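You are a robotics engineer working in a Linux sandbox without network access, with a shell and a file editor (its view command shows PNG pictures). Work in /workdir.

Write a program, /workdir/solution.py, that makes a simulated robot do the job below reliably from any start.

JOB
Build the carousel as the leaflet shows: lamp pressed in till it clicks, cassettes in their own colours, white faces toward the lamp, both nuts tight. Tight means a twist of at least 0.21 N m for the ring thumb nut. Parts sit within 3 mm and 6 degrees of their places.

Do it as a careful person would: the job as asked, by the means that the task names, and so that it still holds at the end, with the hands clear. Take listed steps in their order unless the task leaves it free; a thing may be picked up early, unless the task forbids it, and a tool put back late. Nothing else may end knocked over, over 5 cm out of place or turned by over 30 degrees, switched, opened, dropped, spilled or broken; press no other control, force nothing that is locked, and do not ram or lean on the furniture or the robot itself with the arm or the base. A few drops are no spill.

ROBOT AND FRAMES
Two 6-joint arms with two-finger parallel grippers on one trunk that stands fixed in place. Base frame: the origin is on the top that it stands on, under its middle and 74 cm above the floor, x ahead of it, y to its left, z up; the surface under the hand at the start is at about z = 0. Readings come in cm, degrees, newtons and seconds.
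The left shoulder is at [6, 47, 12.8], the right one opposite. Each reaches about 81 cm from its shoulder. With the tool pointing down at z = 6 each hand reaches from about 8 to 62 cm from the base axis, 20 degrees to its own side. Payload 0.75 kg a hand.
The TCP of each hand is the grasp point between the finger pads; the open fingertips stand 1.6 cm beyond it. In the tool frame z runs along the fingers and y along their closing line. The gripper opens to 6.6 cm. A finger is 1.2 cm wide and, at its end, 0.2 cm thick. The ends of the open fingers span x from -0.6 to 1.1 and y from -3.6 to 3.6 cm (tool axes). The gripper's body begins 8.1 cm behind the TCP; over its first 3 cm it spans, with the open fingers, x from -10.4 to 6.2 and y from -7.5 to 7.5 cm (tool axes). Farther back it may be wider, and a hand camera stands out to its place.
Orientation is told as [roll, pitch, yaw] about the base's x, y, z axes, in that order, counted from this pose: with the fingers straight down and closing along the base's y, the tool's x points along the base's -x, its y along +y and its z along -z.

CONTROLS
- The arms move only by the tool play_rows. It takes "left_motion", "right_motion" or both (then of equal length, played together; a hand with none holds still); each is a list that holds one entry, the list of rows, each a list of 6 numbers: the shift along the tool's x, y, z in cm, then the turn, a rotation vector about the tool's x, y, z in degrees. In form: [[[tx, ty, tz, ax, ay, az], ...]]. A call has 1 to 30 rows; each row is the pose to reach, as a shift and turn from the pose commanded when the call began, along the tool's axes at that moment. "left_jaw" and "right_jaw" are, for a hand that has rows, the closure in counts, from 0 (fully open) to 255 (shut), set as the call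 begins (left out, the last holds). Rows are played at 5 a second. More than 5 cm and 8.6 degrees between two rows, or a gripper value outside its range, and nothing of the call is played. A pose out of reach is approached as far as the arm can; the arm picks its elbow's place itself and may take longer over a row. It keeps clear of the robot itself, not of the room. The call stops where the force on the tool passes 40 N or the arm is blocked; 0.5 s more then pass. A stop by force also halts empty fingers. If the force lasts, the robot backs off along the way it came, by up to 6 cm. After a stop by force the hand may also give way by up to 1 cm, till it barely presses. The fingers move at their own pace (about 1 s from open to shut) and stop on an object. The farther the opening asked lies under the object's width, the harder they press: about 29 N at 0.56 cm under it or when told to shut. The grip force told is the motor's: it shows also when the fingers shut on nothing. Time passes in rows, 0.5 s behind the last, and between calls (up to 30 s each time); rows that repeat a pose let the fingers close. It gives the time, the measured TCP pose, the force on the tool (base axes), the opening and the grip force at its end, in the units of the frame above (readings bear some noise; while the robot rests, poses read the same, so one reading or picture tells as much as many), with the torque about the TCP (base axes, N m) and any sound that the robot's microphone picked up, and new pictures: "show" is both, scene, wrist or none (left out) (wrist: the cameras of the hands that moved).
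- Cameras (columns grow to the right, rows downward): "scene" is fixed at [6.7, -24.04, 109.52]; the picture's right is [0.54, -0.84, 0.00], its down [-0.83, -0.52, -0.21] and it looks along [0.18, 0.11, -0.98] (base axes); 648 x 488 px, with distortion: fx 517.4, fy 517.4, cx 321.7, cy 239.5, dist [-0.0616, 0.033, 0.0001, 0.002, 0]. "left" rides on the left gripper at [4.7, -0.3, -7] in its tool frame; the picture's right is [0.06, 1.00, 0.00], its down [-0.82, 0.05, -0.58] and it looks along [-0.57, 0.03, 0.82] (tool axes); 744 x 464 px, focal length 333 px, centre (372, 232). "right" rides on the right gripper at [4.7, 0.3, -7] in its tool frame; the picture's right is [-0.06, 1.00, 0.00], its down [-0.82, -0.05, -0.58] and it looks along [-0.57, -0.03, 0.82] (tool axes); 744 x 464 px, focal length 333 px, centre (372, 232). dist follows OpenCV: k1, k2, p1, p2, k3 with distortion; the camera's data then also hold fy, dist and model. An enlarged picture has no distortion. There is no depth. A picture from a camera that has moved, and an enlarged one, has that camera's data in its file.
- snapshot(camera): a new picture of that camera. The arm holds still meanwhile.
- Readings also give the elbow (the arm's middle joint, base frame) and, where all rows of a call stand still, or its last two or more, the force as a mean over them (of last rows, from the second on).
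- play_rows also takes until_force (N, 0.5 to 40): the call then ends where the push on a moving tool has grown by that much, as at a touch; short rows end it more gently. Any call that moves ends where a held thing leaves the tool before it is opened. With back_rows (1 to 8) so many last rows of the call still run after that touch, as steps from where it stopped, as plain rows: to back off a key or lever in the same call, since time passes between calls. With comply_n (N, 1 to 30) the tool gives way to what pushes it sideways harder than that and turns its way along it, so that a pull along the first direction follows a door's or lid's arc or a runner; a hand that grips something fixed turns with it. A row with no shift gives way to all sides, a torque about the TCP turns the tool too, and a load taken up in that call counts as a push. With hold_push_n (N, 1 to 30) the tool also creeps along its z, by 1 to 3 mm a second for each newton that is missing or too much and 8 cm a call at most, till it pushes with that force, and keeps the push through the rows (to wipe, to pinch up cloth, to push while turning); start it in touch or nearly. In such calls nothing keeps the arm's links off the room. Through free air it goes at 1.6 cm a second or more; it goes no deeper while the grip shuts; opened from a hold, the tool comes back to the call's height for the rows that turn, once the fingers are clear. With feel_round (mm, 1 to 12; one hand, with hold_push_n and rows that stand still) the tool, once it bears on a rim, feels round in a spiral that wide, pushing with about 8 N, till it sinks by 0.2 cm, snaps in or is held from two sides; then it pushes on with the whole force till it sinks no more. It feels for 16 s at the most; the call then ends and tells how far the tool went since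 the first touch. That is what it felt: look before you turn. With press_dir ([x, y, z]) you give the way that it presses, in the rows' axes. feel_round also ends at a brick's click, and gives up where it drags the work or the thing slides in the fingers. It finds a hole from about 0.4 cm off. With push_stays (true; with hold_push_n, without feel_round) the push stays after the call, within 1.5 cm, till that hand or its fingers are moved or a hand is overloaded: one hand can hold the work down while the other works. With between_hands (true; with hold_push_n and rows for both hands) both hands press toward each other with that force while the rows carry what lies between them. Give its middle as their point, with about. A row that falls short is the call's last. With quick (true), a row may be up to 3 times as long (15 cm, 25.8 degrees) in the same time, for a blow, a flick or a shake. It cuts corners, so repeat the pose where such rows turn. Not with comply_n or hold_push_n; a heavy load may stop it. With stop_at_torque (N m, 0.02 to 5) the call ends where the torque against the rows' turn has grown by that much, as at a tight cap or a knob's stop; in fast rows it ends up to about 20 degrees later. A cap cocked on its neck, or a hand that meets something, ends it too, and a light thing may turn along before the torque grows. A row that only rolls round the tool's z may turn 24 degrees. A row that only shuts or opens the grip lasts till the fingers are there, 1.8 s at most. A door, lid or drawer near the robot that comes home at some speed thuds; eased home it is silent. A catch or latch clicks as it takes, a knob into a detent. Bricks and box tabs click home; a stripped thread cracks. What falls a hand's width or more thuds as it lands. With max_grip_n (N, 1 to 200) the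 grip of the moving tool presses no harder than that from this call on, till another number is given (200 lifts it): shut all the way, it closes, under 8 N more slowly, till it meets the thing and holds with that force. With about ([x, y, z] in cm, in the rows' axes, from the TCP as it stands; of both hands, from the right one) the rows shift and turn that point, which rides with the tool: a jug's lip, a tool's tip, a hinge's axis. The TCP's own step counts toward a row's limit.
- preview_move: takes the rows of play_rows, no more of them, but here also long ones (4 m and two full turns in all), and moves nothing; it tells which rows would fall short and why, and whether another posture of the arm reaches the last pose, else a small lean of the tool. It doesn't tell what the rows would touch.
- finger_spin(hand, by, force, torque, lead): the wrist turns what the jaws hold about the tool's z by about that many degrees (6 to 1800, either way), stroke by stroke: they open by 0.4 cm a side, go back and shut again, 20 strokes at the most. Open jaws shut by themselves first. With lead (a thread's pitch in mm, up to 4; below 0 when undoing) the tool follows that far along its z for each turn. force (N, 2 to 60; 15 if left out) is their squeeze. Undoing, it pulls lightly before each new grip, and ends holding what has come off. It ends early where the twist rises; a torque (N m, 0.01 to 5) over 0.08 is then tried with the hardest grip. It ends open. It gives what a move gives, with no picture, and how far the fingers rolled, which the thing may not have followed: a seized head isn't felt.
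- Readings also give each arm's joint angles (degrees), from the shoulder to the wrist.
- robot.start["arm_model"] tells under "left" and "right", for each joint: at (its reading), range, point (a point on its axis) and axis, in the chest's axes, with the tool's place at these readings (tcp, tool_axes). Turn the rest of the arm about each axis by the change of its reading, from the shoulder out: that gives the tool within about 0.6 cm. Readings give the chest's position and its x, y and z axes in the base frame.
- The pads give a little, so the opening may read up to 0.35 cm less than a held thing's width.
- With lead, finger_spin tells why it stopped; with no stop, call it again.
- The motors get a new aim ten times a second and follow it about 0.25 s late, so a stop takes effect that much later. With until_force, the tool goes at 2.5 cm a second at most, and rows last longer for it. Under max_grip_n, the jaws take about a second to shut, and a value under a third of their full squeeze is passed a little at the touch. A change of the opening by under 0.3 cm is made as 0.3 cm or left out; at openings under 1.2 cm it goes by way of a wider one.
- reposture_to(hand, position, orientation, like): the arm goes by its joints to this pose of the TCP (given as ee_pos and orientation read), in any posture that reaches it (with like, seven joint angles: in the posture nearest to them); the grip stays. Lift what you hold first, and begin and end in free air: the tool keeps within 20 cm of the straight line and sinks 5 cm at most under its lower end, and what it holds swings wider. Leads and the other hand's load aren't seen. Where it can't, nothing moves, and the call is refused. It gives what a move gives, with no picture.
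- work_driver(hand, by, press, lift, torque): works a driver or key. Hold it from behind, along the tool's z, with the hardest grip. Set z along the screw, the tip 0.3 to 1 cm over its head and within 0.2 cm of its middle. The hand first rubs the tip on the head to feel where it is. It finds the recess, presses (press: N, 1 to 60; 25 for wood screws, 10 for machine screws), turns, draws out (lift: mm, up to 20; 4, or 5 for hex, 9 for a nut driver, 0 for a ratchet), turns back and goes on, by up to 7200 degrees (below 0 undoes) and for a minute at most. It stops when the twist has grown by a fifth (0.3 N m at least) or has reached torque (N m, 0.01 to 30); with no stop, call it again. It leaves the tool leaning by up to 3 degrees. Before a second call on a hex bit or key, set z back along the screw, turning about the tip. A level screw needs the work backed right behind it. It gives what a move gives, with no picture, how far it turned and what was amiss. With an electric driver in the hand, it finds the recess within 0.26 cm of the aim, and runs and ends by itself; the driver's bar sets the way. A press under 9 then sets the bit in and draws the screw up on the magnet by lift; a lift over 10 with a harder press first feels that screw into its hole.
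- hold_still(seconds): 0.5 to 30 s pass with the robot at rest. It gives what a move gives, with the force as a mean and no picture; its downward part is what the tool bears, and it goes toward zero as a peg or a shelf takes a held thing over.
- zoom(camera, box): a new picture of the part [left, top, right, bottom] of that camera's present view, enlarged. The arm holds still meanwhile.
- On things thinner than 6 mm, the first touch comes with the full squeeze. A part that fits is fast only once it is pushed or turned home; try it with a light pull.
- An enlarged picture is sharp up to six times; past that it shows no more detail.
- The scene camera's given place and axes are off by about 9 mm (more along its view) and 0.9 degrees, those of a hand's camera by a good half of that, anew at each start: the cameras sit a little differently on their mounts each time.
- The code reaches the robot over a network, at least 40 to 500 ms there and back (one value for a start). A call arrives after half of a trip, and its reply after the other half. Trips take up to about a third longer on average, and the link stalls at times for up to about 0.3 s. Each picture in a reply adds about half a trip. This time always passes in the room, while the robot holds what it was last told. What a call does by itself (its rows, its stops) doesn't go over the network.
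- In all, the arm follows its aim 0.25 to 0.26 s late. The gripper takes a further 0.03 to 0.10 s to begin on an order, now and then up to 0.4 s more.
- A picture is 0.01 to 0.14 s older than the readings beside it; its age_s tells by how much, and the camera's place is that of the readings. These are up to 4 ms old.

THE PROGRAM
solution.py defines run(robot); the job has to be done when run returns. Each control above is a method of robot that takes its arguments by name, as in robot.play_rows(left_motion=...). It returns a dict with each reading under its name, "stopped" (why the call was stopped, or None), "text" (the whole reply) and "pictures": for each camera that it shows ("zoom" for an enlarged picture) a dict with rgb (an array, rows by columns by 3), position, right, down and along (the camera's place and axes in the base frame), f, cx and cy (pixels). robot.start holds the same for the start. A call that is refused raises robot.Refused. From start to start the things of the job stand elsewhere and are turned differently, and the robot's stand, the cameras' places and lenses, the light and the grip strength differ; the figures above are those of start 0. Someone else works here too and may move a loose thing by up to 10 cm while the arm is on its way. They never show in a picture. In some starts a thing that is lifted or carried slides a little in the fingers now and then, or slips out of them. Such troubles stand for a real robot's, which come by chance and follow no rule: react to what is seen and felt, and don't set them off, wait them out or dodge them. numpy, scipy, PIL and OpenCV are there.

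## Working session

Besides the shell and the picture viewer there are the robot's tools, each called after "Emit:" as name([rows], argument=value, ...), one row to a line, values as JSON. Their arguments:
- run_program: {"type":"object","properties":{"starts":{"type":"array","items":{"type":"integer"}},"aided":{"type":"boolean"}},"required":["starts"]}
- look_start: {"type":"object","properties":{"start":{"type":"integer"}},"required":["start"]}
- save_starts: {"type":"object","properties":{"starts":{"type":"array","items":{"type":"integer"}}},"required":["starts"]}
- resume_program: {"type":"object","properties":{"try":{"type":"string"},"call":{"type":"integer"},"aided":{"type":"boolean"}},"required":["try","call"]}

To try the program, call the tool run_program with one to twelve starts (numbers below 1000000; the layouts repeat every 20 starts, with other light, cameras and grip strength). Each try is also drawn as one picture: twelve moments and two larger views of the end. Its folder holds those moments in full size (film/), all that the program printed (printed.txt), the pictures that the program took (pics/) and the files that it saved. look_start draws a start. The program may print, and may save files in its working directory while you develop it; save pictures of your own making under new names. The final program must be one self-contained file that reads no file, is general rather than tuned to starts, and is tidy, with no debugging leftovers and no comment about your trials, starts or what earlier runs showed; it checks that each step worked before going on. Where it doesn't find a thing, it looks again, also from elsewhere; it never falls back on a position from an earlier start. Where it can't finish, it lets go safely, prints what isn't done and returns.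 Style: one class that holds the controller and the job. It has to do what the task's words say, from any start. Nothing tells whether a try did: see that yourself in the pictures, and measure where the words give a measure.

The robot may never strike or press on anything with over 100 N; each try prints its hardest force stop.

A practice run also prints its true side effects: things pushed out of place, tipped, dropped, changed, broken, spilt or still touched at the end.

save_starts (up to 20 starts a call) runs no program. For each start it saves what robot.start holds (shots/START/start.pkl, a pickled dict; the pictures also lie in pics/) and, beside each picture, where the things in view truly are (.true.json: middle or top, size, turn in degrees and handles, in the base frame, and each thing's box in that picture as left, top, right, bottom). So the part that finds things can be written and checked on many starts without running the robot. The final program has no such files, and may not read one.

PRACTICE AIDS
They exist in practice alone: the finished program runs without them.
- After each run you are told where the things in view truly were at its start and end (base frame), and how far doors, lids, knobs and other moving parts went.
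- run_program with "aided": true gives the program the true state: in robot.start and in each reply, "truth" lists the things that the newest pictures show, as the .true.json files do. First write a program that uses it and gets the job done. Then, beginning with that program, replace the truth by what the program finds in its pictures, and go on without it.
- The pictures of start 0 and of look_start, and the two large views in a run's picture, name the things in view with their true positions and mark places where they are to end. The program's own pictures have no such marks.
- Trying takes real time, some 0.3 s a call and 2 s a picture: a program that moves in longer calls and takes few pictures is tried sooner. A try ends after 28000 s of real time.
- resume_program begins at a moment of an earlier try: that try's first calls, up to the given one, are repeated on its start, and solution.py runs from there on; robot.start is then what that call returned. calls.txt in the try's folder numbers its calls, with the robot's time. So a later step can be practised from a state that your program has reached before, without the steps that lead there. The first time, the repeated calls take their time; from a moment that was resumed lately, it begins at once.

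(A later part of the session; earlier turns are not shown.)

View /workdir/runs/038_start33/film.png

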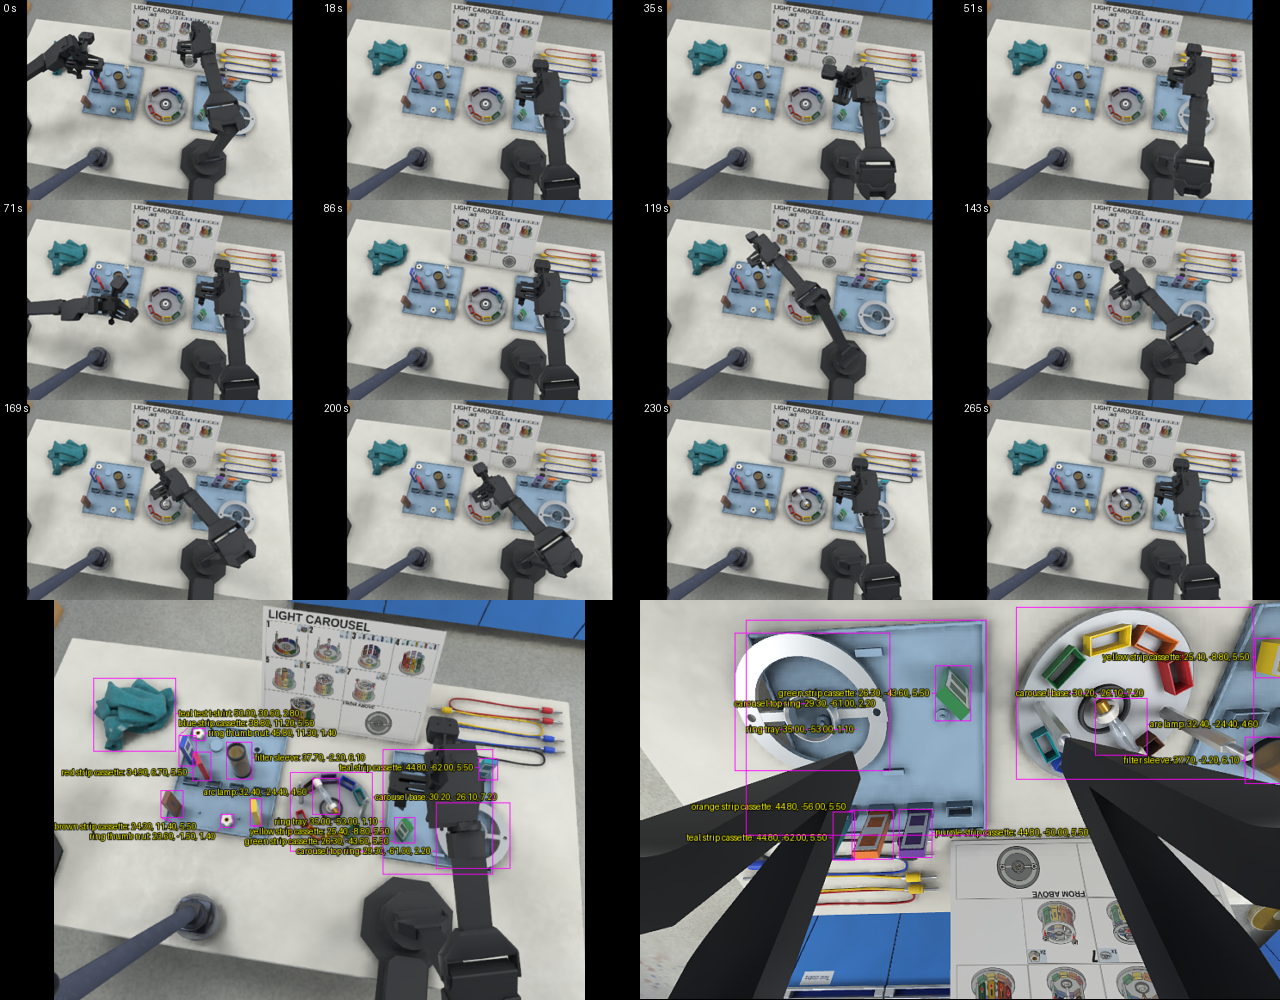

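```bash
cd /workdir && ls && wc -l dev/p*.py
```

```text
an.py
dev
dev_bak_ctx4
dev_bak_ctx5a
dev_bak_ctx6a
lg.sh
mk.sh
mont.py
pics
rs.sh
runs
shots
solution.py
start0
v
   90 dev/p1_math.py
  193 dev/p2_shape.py
  268 dev/p3_vision.py
  118 dev/p4_arm.py
  318 dev/p5_things.py
  199 dev/p6_ctrl.py
  544 dev/p7_job.py
 1730 total
```

```bash
cd /workdir && cat dev/p7_job.py
```

```text
    # ------------------------------------------------------------ surveying the bench

    def park(self, *arms):
        for arm in arms:
            self.travel(arm, hand_pose(arm.shoulder * [1, 1, 0] + [17, -4 * arm.side, 30], 0))

    def balance(self, view, T, owner):
        """Take a camera's colour cast from the base's grey plate."""
        pixels = project(view, apply(T, np.r_[round_about(4.2, PLATE_TOP, 24), round_about(5.4, PLATE_TOP, 24)]))
        if shows(view, pixels).sum() > 12:
            grey = np.median(pick(view.rgb, pixels[shows(view, pixels)]), 0) + 1
            owner.tint[:] = np.clip(grey / grey.mean(), 0.85, 1.15)
            view.maps = {}

    def look_round(self, arm, turned=0):
        """Pictures of the bench on an arm's side."""
        views = []
        for azimuth, out, facing in LOOKOUTS[arm.name]:
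            position = arm.shoulder * [1, 1, 0] + polar(out, -arm.side * (azimuth + turned / 4), 30)
            self.travel(arm, hand_pose(position, -arm.side * (azimuth + facing + turned), 4), rest=1)
            views.append(self.look(arm))
        self.park(arm)
        return views

    def look_everywhere(self):
        """Yields new pictures of the bench: from above, then from both hands, from more and more sides."""
        self.park(*self.arms)
        yield [self.look_from_above()]
        for turned in (0, 30, -30):
            yield self.look_round(self.right, turned) + self.look_round(self.left, turned)

    def place_base(self, T):
        self.base.pose = T
        for part in self.parts:
            if part.seat is not None:
                part.pose = T @ part.seat

    def search_base(self):
        """Find roughly where the base stands."""
        for views in self.look_everywhere():
            found = best_of(*(find_base(view, self.base.shape, TABLE[::3]) for view in views))
            if found.share > 0.3:
                return self.place_base(level(found.pose))
        raise Trouble("the base was not found")

    def sight_base(self, arm, facing, pitch, distance):
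        """Look at the base from one side; the picture and the base's fit in it."""
        facing += heading(self.base.pose[:3, 3] - arm.shoulder)
        self.travel(arm, self.viewpoint(arm, apply(self.base.pose, [0, 0, PLATE_TOP]), facing, pitch, distance), rest=2)
        view = self.look(arm)
        found = fit(view, self.base.shape, self.base.pose, [2, 2, 2, 4, 4, 4], 14)
        if found.share < 0.6:
            found = best_of(found, find_base(view, self.base.shape, level(self.base.pose)[:3, 3] + grid(14, 1)))
        return view, found

    def learn_arms(self):
        """Calibrate both arms on the base; False if the sightings disagree, as when the base was moved meanwhile."""
        self.sightings, self.views = [s for s in self.sightings if s.q is None], []
        for arm in (self.right, self.left):
            seen = 0
            for shot in BASE_SHOTS[arm.name]:
                view, found = self.sight_base(arm, *shot)
                self.views.append(view)
                if found.share > 0.45:
                    seen += 1
                    self.balance(view, found.pose, arm)
                    self.sightings.append(Record(arm=arm, q=view.q, seen=inv(view.pose) @ found.pose))
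                    if self.calibrate() > 12:
                        return False
            if seen < len(BASE_SHOTS[arm.name]) / 2:
                return False
            self.views += self.look_round(arm)
        return True

    def survey(self):
        """Calibrate the arms and cameras, and find the base and the parts."""
        for arm in self.arms:
            self.park(arm)
            self.find_fingers(arm)
        for _ in range(4):
            self.search_base()
            if self.learn_arms():
                break
        else:
            raise Trouble("the arms could not be calibrated")
        for view in self.views:
            self.place_view(view)
        overhead = self.look_from_above()
        found = find_base(overhead, self.base.shape, self.base.pose[:3, 3] + grid(5, 1))
        if found.share > 0.3:
            self.balance(overhead, found.pose, self.scene)
            self.scene.error = shift(*(self.base.pose[:3, 3] - found.pose[:3, 3]))
            overhead.pose = self.scene.error @ overhead.pose
        self.views.append(overhead)
        for part in self.parts:
            self.locate(part, self.views)

    def locate(self, thing, views):
        """Find a thing in these views, on the bench or on the carousel, but not where its twin is; False if in doubt."""
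        cells = TABLE.copy()
        on_base = norm(cells - self.base.pose[:3, 3]) < 10.5
        cells[on_base, 2] = PLATE_TOP
        if self.sleeve.seat is not None:
            cells = np.r_[cells, TABLE[on_base] + [0, 0, POST_TOP + 0.3]]
        for nut in self.nuts:
            if thing in self.nuts and nut is not thing and nut.pose is not None:
                cells = cells[norm(cells[:, :2] - nut.pose[:2, 3]) > 2.2]
        others = [(part.shape, part.pose) for part in self.parts if part.pose is not None and part is not thing]
        found = find(thing, views, cells, others)
        thing.pose, thing.tumbled, thing.view, thing.failed = found.pose, found.tumbled, None, []
        return found.support > SURE

    def search(self, thing):
        """Look for a thing afresh, from more sides as long as there is doubt."""
        views = []
        for more in self.look_everywhere():
            views += more
            if len(views) > 1 and self.locate(thing, views):
                break
        self.views = views[:7]
        if thing.pose is None:
            raise Trouble(f"the {thing.name} was not found")

    # ------------------------------------------------------------ choosing grasps

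    def room(self, T, opening, thing):
        """The gripper's room at T from all that is fixed or built, and a list of its room from each loose part."""
        points = apply(T, gripper_points(opening))
        local, body = apply(inv(self.base.pose), points), apply(inv(self.base.pose) @ T, GRIPPER_BODY)
        posts = np.maximum(norm(np.c_[np.abs(local[:, 0]) - PITCH_RADIUS, local[:, 1]]) - 0.75, local[:, 2] - STUD_TOP)
        ground = body[:, 2] - np.where(norm(body[:, :2]) < 11, SLOT_TOP, 1.2)
        rooms = [(distance_to(part, part.pose, points), part) for part in self.parts
                 if part is not thing and part is not self.ring and part.pose is not None]
        fixed = [*fixtures(points), ground.min(), *(room for room, part in rooms if part.seat is not None)]
        if thing not in self.nuts:
            fixed.append(posts.min())
        return min(fixed), [(room, part) for room, part in rooms if part.seat is None]

    def drawback(self, arm, T, opening, thing):
        """How awkward a tool pose is; infinite if the arm can't take it."""
        q = solve(arm, T) if stretch(arm, T) < 1 else None
        if q is None or abs(q[5]) > 160:
            return np.inf
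        fixed, loose = self.room(T, opening, thing)
        if fixed < TOUCH:
            return np.inf
        posture = abs(q[5]) / 200 + max(0, 25 - q[4]) / 5 + max(0, abs(q[3]) - 60) / 20
        cramped = sum(20 if room < TOUCH else 12 * max(0, 0.5 - room) for room, _ in [(fixed, None), *loose])
        return 2.5 * max(0, stretch(arm, T) + 1.2) + posture + cramped

    def best_goal(self, arm, thing, grip, goals):
        """Of the places on the base that would do for a thing held thus, the least awkward, and how awkward it is."""
        opening = span(thing, inv(grip)) + 0.8
        costs = [self.drawback(arm, self.base.pose @ goal @ inv(grip), opening, thing) for goal in goals]
        return goals[int(np.argmin(costs))], min(costs)

    def plan(self, thing, place, arms):
        """The best arm and grasp for a thing at a place, and whether it can go straight into the carousel from there."""
        options = []
        for grasp, cost in grasps_for(thing, place):
            T = place @ grasp
            cost += sum(2 * ramp(abs(T[:3, 1] @ tried[:3, 1]), 0.7, 0.95) * ramp(norm(gap(T, tried)[:3]), 2, 1)
                        for tried in thing.failed)
            if T[2, 3] < 4 and thing is not self.ring and thing.view is not None:
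                cost += 30 * clutter(thing.view, thing, grasp)
            options += [(cost + 2.5 * max(0, stretch(arm, T) + 1.2), cost, arm, grasp) for arm in arms if stretch(arm, T) < 1]
        best = Record(cost=np.inf, arm=None, grasp=None, direct=False)
        detour = DETOUR * (1 + 2 * thing.detours)
        goals = thing.goals[::1 + len(thing.goals) // 10]
        for bound, cost, arm, grasp in sorted(options, key=lambda option: option[0]):
            plain = arm is self.right and lean(place) < 12 and lean(grasp) > (139 if thing in (self.lamp, self.ring) else 177.5)
            if bound + detour * (not plain) >= best.cost - 0.1:
                continue
            cost += self.drawback(arm, place @ grasp, gape(thing, grasp), thing)
            onward = self.best_goal(arm, thing, inv(grasp), goals)[1] / 4 if plain and cost < best.cost else np.inf
            direct = onward < detour + 2
            cost += onward if direct else detour + 2 * plain
            if cost < best.cost:
                best = Record(cost=cost, arm=arm, grasp=grasp, direct=direct)
        return best

    # ------------------------------------------------------------ carrying

    def rise(self, arm):
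        """Go straight up until the hand and its load are above everything on the bench."""
        for _ in range(3):
            now = tool_pose(arm)
            if headroom(arm, now) > -0.8 or self.move(arm, raised(arm, now), pivot=lowest(arm)):
                return
            self.holds(arm)

    def travel(self, arm, T, **options):
        """Rise and swing over to T, or to above it, with the other hand out of the way."""
        self.rise(arm)
        other = self.arms[arm is self.left]
        there = tool_pose(other)[:2, 3]
        near = norm(there - T[:2, 3]) < 32 and abs(there[1]) < 40
        if near or (other.side * there[1] < 12 and other.side * T[1, 3] > -12):
            self.park(other)
        if not self.swing(arm, raised(arm, T), **options) and not self.holds(arm):
            self.swing(arm, raised(arm, T), **options)

    def inspect(self, thing):
        """Look at a thing from above its grasp, a cassette also from the side; the arm that did, None if it isn't there."""
        for aside in (0,) if thing.round_sided else (7, -7, 10):
            plan = self.plan(thing, thing.pose, self.arms)
            if plan.arm is None:
                break
            arm, T = plan.arm, thing.pose @ plan.grasp
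            if thing.tumbled:
                T = hand_pose(apply(thing.pose, thing.shape.middle), heading(T[:3, 1]) - 90) @ shift(2.2, 0, -5)
            toward = np.sign(T[:3, 1] @ (arm.shoulder + [22, 0, 0] - T[:3, 3]))
            self.travel(arm, T @ shift(0.5, aside * toward, -12), opening=OPEN, rest=1)
            view = self.look(arm)
            found = recognise(view, thing, thing.pose, thing.tumbled, 2.1, [thing.pose])
            if found.share < 0.6 and thing.topple and not thing.tumbled:
                leaning = recognise(view, thing, found.pose, True, 0.6, [found.pose])
                found = leaning if leaning.share > max(0.5, found.share + 0.1) else found
            if found.share > 0.3:
                thing.pose, thing.tumbled, thing.view = same_way(thing, found.pose), found.tumbled, view
                if thing.round_sided or facing_margin(view, thing, thing.pose) > 0.3:
                    return arm
        return None

    def take(self, arm, thing, grasp):
        """Close in on a thing, grip it and lift it clear; False if it isn't in the hand then."""
        T = thing.pose @ grasp
        up = [0, 0, 1] - T[2, 1] * T[:3, 1]
        self.travel(arm, shift(*4 * up) @ T, opening=max(gape(thing, grasp), 3.2))
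        arrived = self.move(arm, shift(*4 * up) @ T, pivot=FINGERTIP, rest=1)
        found = refit(self.look(arm), thing.shape, thing.pose, spread_of(thing, thing.tumbled), 28)
        if not arrived or found.share < 0.4 or norm(gap(found.pose @ grasp, T)[:3]) > 1.5:
            thing.failed.append(T)
            return False
        thing.pose, T = found.pose, found.pose @ grasp
        top = apply(thing.pose, thing.shape.points)[:, 2].max()
        self.grip(arm, gape(thing, grasp))
        above = shift(*up * min(top + 0.4 - apply(T, FINGERTIP)[2], 4)) @ T
        if self.settle(arm, above, FINGERTIP, 0.15) and self.descend(arm, T, 0.8, 10) < 0.5:
            self.move(arm, T)
            self.grip(arm, 0)
        if abs(arm.width - span(thing, grasp)) > 0.5:
            self.grip(arm, gape(thing, grasp))
            thing.failed.append(T)
            return False
        thing.view, thing.failed, thing.not_at = None, [], []
        arm.load, arm.grip = thing, inv(tool_pose(arm)) @ thing.pose
        arm.grip = shift(y=-apply(arm.grip, grasp[:3, 3])[1]) @ arm.grip
        self.move(arm, shift(z=2.5) @ tool_pose(arm), 0.8, lowest(arm))
        return self.holds(arm)

    def holds(self, arm):
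        """Whether the hand still has its load; one that was lost low down is expected there, else it must be sought."""
        if arm.load is not None and abs(arm.width - span(arm.load, inv(arm.grip))) > 0.6:
            last = tool_pose(arm) @ arm.grip
            arm.load.pose, arm.load = last if last[2, 3] < 4 else None, None
        return arm.load is not None

    def see_load(self, arm, view):
        """Measure how the thing lies in the hand, also if it has slid there."""
        if not self.holds(arm):
            return False
        found = Record(share=0.0)
        for tilt in (0, 12, -12, 24, -24):
            if found.share < 0.5:
                start = view.tool @ turn(y=tilt) @ arm.grip
                found = best_of(found, refit(view, arm.load.shape, start, [0.4, 0.1, 0.4, 2, 4, 2], 50, about=view.tool))
        if found.share > 0.4:
            arm.grip = inv(view.tool) @ found.pose
        return found.share > 0.4

    def withdraw(self, arm, opening):
        self.grip(arm, min(OPEN, opening), max_grip_n=200)
        self.move(arm, shift(z=3.5) @ tool_pose(arm), 1.2, FINGERTIP, rest=1)

    def let_go(self, arm):
        thing, arm.load = arm.load, None
        thing.pose = tool_pose(arm) @ arm.grip
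        self.withdraw(arm, span(thing, inv(arm.grip)) + 1.0)

    def free_spots(self):
        """Bare places on the bench that both hands reach well, the best first."""
        far = np.max([norm(TABLE[:, :2] - arm.shoulder[:2]) for arm in self.arms], 0)
        near = (far < 54) & (TABLE[:, 0] > MAST_RADIUS + 6)
        cells, disc = TABLE[near], np.r_[round_about(1, 0), round_about(2.4, 0, 16), round_about(3.6, 0, 24)]
        cost = 20 * vote(self.views, cells, [("edge", disc, 1)])[0] + far[near] / 4
        for other in self.parts + [self.base]:
            if other.pose is not None and all(other is not arm.load for arm in self.arms):
                radius = np.ptp(apply(other.pose, other.shape.points)[:, :2], axis=0).max() / 2
                cost += 3 * np.maximum(0, 6 + radius - norm(cells[:, :2] - apply(other.pose, other.shape.middle)[:2]))
        return cells[peaks(cells, cost.max() + 1 - cost, 4, 3)]

    def resting_place(self, arm):
        """Where to put the thing in the hand so that it is easily taken up again."""
        thing, grasp, options = arm.load, inv(arm.grip), []
        for spot in self.free_spots():
            for yaw in range(0, 360, 30):
                place = shift(*spot) @ turn(z=yaw) @ resting(thing, arm.grip)
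                cost = self.drawback(arm, place @ grasp, gape(thing, grasp), thing)
                if cost < np.inf and solve(arm, raised(arm, place @ grasp)) is not None:
                    any_way = thing.round_sided and stands_up(arm.grip)
                    options.append((cost + (0 if any_way else self.plan(thing, place, [self.right]).cost), place))
            if any(cost < 15 for cost, _ in options):
                break
        if not options:
            raise Trouble(f"there is no room to put the {thing.name} down")
        return min(options, key=lambda option: option[0])[1]

    def set_down(self, arm):
        """Put the thing in the hand on a free spot."""
        thing, place = arm.load, self.resting_place(arm)
        self.travel(arm, place @ inv(arm.grip))
        if self.holds(arm):
            self.move(arm, shift(z=3) @ place @ inv(arm.grip), pivot=lowest(arm), rest=1)
            self.see_load(arm, self.look(arm))
        if self.holds(arm):
            self.settle(arm, shift(z=0.6) @ place @ inv(arm.grip), tries=1)
            self.move(arm, shift(z=-0.6) @ place @ inv(arm.grip), 0.15, until_force=4)
            self.let_go(arm)
        thing.tumbled, thing.detours = lean(place) > 12, thing.detours + 1

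    def fetch(self, thing, aside=False):
        """Get a thing into the right hand, by way of a free spot if need be; with `aside`, only to a free spot."""
        for _ in range(14):
            if thing.pose is None:
                self.search(thing)
            arm = self.inspect(thing)
            if arm is None:
                thing.not_at.append(apply(thing.pose, thing.shape.middle))
                thing.pose = None
                continue
            plan = self.plan(thing, thing.pose, [arm])
            if plan.arm is None:
                continue
            loose = self.room(thing.pose @ plan.grasp, gape(thing, plan.grasp), thing)[1]
            in_the_way = [part for room, part in loose if room < TOUCH]
            if in_the_way and aside:
                break
            if in_the_way:
                self.fetch(in_the_way[0], aside=True)
            elif self.take(arm, thing, plan.grasp):
                if aside or not plan.direct:
                    self.set_down(arm)
                if aside or plan.direct:
                    return
        raise Trouble(f"the {thing.name} could not be picked up")

    # ------------------------------------------------------------ putting parts in

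    def built(self, without=None):
        """The models and poses of what has been put together so far."""
        return [(part.shape, part.pose) for part in self.parts if part.seat is not None and part is not without]

    def height(self, T):
        """How high a pose lies above the base's foot."""
        return (inv(self.base.pose) @ T)[2, 3]

    def see_base(self, view):
        """Measure where the base stands, by its top ring once that is on; False if it isn't about where it was."""
        mark, seat = (self.base, np.eye(4)) if self.ring.seat is None else (self.ring, self.ring.seat)
        load = [] if view.arm.load is None else [(view.arm.load.shape, view.tool @ view.arm.grip)]
        found = refit(view, mark.shape, mark.pose, [1, 1, 1, 1, 1, 3], 14, self.built(mark) + load)
        if found.share > 0.45:
            self.place_base(found.pose @ inv(seat))
        return found.share > 0.45

    def find_base_again(self):
        self.search_base()
        found = self.sight_base(self.right, 0, 0, 32)[1]
        if found.share > 0.3:
            self.place_base(found.pose)

    def over(self, goal, foot):
        """The right tool's pose that holds its load over a place on the base, its foot at this height."""
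        return self.base.pose @ shift(z=foot - goal[2, 3]) @ goal @ inv(self.right.grip)

    def bring_over(self, thing, goal):
        """Hold the thing in the right hand exactly over its place; False if it or the base isn't seen as expected."""
        arm, foot = self.right, thing.entry + 0.25
        T = self.over(goal, CLEAR_HEIGHT)
        self.travel(arm, T @ shift(y=3 * np.sign(T[:3, 1] @ (arm.shoulder - T[:3, 3]))), rest=1)
        view = self.look(arm)
        if not self.see_load(arm, view) or (thing in self.nuts and (lean(arm.grip) < 173 or norm(arm.grip[:2, 3]) > 0.35)):
            if self.holds(arm):
                self.set_down(arm)
            return False
        if not self.see_base(view):
            self.find_base_again()
            return False
        self.move(arm, self.over(goal, max(foot + 0.8, 13)), 2.0, lowest(arm))
        self.move(arm, self.over(goal, foot + 0.8), 2.0, lowest(arm), rest=1)
        view = self.look(arm)
        if not self.holds(arm) or not self.see_base(view):
            return False
        if fit(view, thing.shape, view.tool @ arm.grip, [0.05] * 6, 0).share < 0.4:
            return False
        return self.settle(arm, self.over(goal, foot), lowest(arm), thing.leeway) and self.holds(arm)

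    def lower(self, thing, goal):
        """Lower the thing into its place; False if it stops on the rim."""
        self.descend(self.right, self.over(goal, goal[2, 3] - 0.25), 0.3, 12)
        depth = thing.entry - self.height(tool_pose(self.right) @ self.right.grip)
        return depth > 0.45 * (thing.entry - goal[2, 3]) and self.holds(self.right)

    def in_place(self, thing, goal):
        """Look whether the thing sits in its place."""
        view = self.look(self.right)
        self.see_base(view)
        place, others = self.base.pose @ goal, self.built() + [(self.base.shape, self.base.pose)]
        found = refit(view, thing.shape, place, [0.3, 0.3, 0.5, 0.05, 0.05, 2], 28, others)
        if self.right.load is None and found.share > 0.4:
            thing.pose = found.pose
        return found.share > 0.4 and norm(gap(found.pose, place)[:3]) < 0.45

    def drop_in(self, thing, goal):
        """Put in a part that needs no force."""
        if not self.lower(thing, goal):
            return False
        self.let_go(self.right)
        return self.in_place(thing, goal) and (thing not in self.cassettes or self.faces_lamp(thing))

    def faces_lamp(self, cassette):
        """Look from over the lamp whether a cassette in its slot turns its white face that way."""
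        T = hand_pose(apply(self.base.pose, [0, 0, 22]), heading(-tool_pose(self.right)[:3, 0]))
        self.travel(self.right, T @ shift(1), opening=OPEN, rest=1)
        return facing_margin(self.look(self.right), cassette, cassette.pose) > -0.15

    def press_in(self, lamp, goal):
        """Put the lamp into its socket and press ever harder until it clicks: first in the grip, then on its top."""
        arm, self.clicked = self.right, False
        if not (self.lower(lamp, goal) and self.in_place(lamp, goal) or self.clicked):
            return False
        for newtons in (12, 16, 20, 24):
            if not self.clicked and self.holds(arm):
                self.push(arm, newtons, lowest(arm))
        attitude = tool_pose(arm)[:3, :3]
        if self.holds(arm):
            self.let_go(arm)
        else:
            self.withdraw(arm, lamp.width + 1.0)
        if not self.clicked and self.in_place(lamp, goal):
            tip = FINGERTIP + [0.3, 0, 0]
            top = pose(attitude, apply(lamp.pose, [0, 0, lamp.shape.size[2]])) @ shift(*-tip)
            self.grip(arm, 0)
            self.settle(arm, shift(z=0.6) @ top, tip)
            self.move(arm, top, 0.3, tip)
            for newtons in (16, 22, 28, 34):
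                if not self.clicked:
                    self.push(arm, newtons, tip)
            self.withdraw(arm, 0)
        return self.clicked

    def regrip(self, nut):
        """Open, roll back and centre the hand on a nut on its stud; False if the nut isn't seen there."""
        arm = self.right
        self.grip(arm, nut.width + 1.1)
        self.roll(arm, -STROKE - arm.q[5])
        view, found, place = self.look(arm), Record(share=0.0), inv(self.base.pose) @ nut.pose
        self.see_base(view)
        for yaw in (0, 24, -24):
            if found.share < 0.55:
                start = self.base.pose @ place @ turn(z=yaw)
                found = best_of(found, refit(view, nut.shape, start, [0.2, 0.2, 0.3, 1, 1, 8], 28))
        if found.share < 0.35:
            return False
        nut.pose = found.pose
        T = hand_pose(nut.pose[:3, 3] + [0, 0, NUT_HOLD], heading(-tool_pose(arm)[:3, 0]))
        for _ in range(4):
            self.move(arm, T)
            miss = gap(T, tool_pose(arm))
            if norm(miss[:2]) < 0.22 and abs(miss[2]) < 0.3:
                break
        return True

    def screw_on(self, nut, goal):
        """Start a nut on its stud, run it down with a light grip, and tighten it slowly with a firm one."""
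        arm = self.right
        for below in (0, 0.3, 0.6, 0.8):
            if self.height(tool_pose(arm) @ arm.grip) > STUD_TOP - 0.4:
                self.move(arm, self.over(goal, STUD_TOP - below))
        if self.height(tool_pose(arm) @ arm.grip) > STUD_TOP - 0.2 or not self.holds(arm):
            return False
        self.roll(arm, max(10, STROKE - arm.q[5]), 12, stop_at_torque=TIGHT)
        place = self.base.pose @ shift(z=0.7) @ goal
        yaw = heading((tool_pose(arm) @ arm.grip)[:3, 0]) - heading(place[:3, 0])
        arm.load, nut.pose, tight = None, place @ turn(z=yaw), False
        for _ in range(30):
            if not self.regrip(nut):
                nut.pose = None
                break
            start, seating = arm.q[5], self.height(nut.pose) < goal[2, 3] + 0.19
            self.grip(arm, 0, max_grip_n=200 if seating else 6)
            if abs(arm.width - nut.width) > 0.4:
                continue
            if seating:
                tight = not self.roll(arm, 120, 4, stop_at_torque=TIGHT)
            else:
                self.roll(arm, 2 * STROKE, stop_at_torque=0.15)
            nut.pose = nut.pose @ turn(z=start - arm.q[5])
            if tight:
                break
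        self.withdraw(arm, nut.width + 1.1)
        if not tight and nut.pose is not None:
            raise Trouble(f"the {nut.name} could not be tightened")
        return tight

    def insert(self, thing):
        """Fetch a part and put it in, trying again until it is seen or felt to be home."""
        arm = self.right
        put_in = self.press_in if thing is self.lamp else self.screw_on if thing in self.nuts else self.drop_in
        for _ in range(8):
            if not self.holds(arm):
                self.fetch(thing)
            goal, cost = self.best_goal(arm, thing, arm.grip, thing.goals)
            if cost == np.inf:
                self.set_down(arm)
            elif self.bring_over(thing, goal) and put_in(thing, goal):
                thing.seat, thing.pose = goal, self.base.pose @ goal
                return
        raise Trouble(f"the {thing.name} would not go in")

    # ------------------------------------------------------------ the job

    def clear_hands(self):
        """Put down whatever the hands hold and take them out of the way."""
        for arm in self.arms:
            try:
                if self.holds(arm):
                    self.set_down(arm)
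                self.park(arm)
            except (Trouble, self.robot.Refused) as trouble:
                print(f"The {arm.name} hand could not be cleared: {trouble}.")

    def build(self):
        try:
            self.survey()
            for part in self.parts:
                self.insert(part)
            print("The carousel is built.")
        except (Trouble, self.robot.Refused) as trouble:
            missing = ", ".join(part.name for part in self.parts if part.seat is None)
            print(f"Stopped, because {trouble}. Not done: {missing}.")
        self.clear_hands()
```

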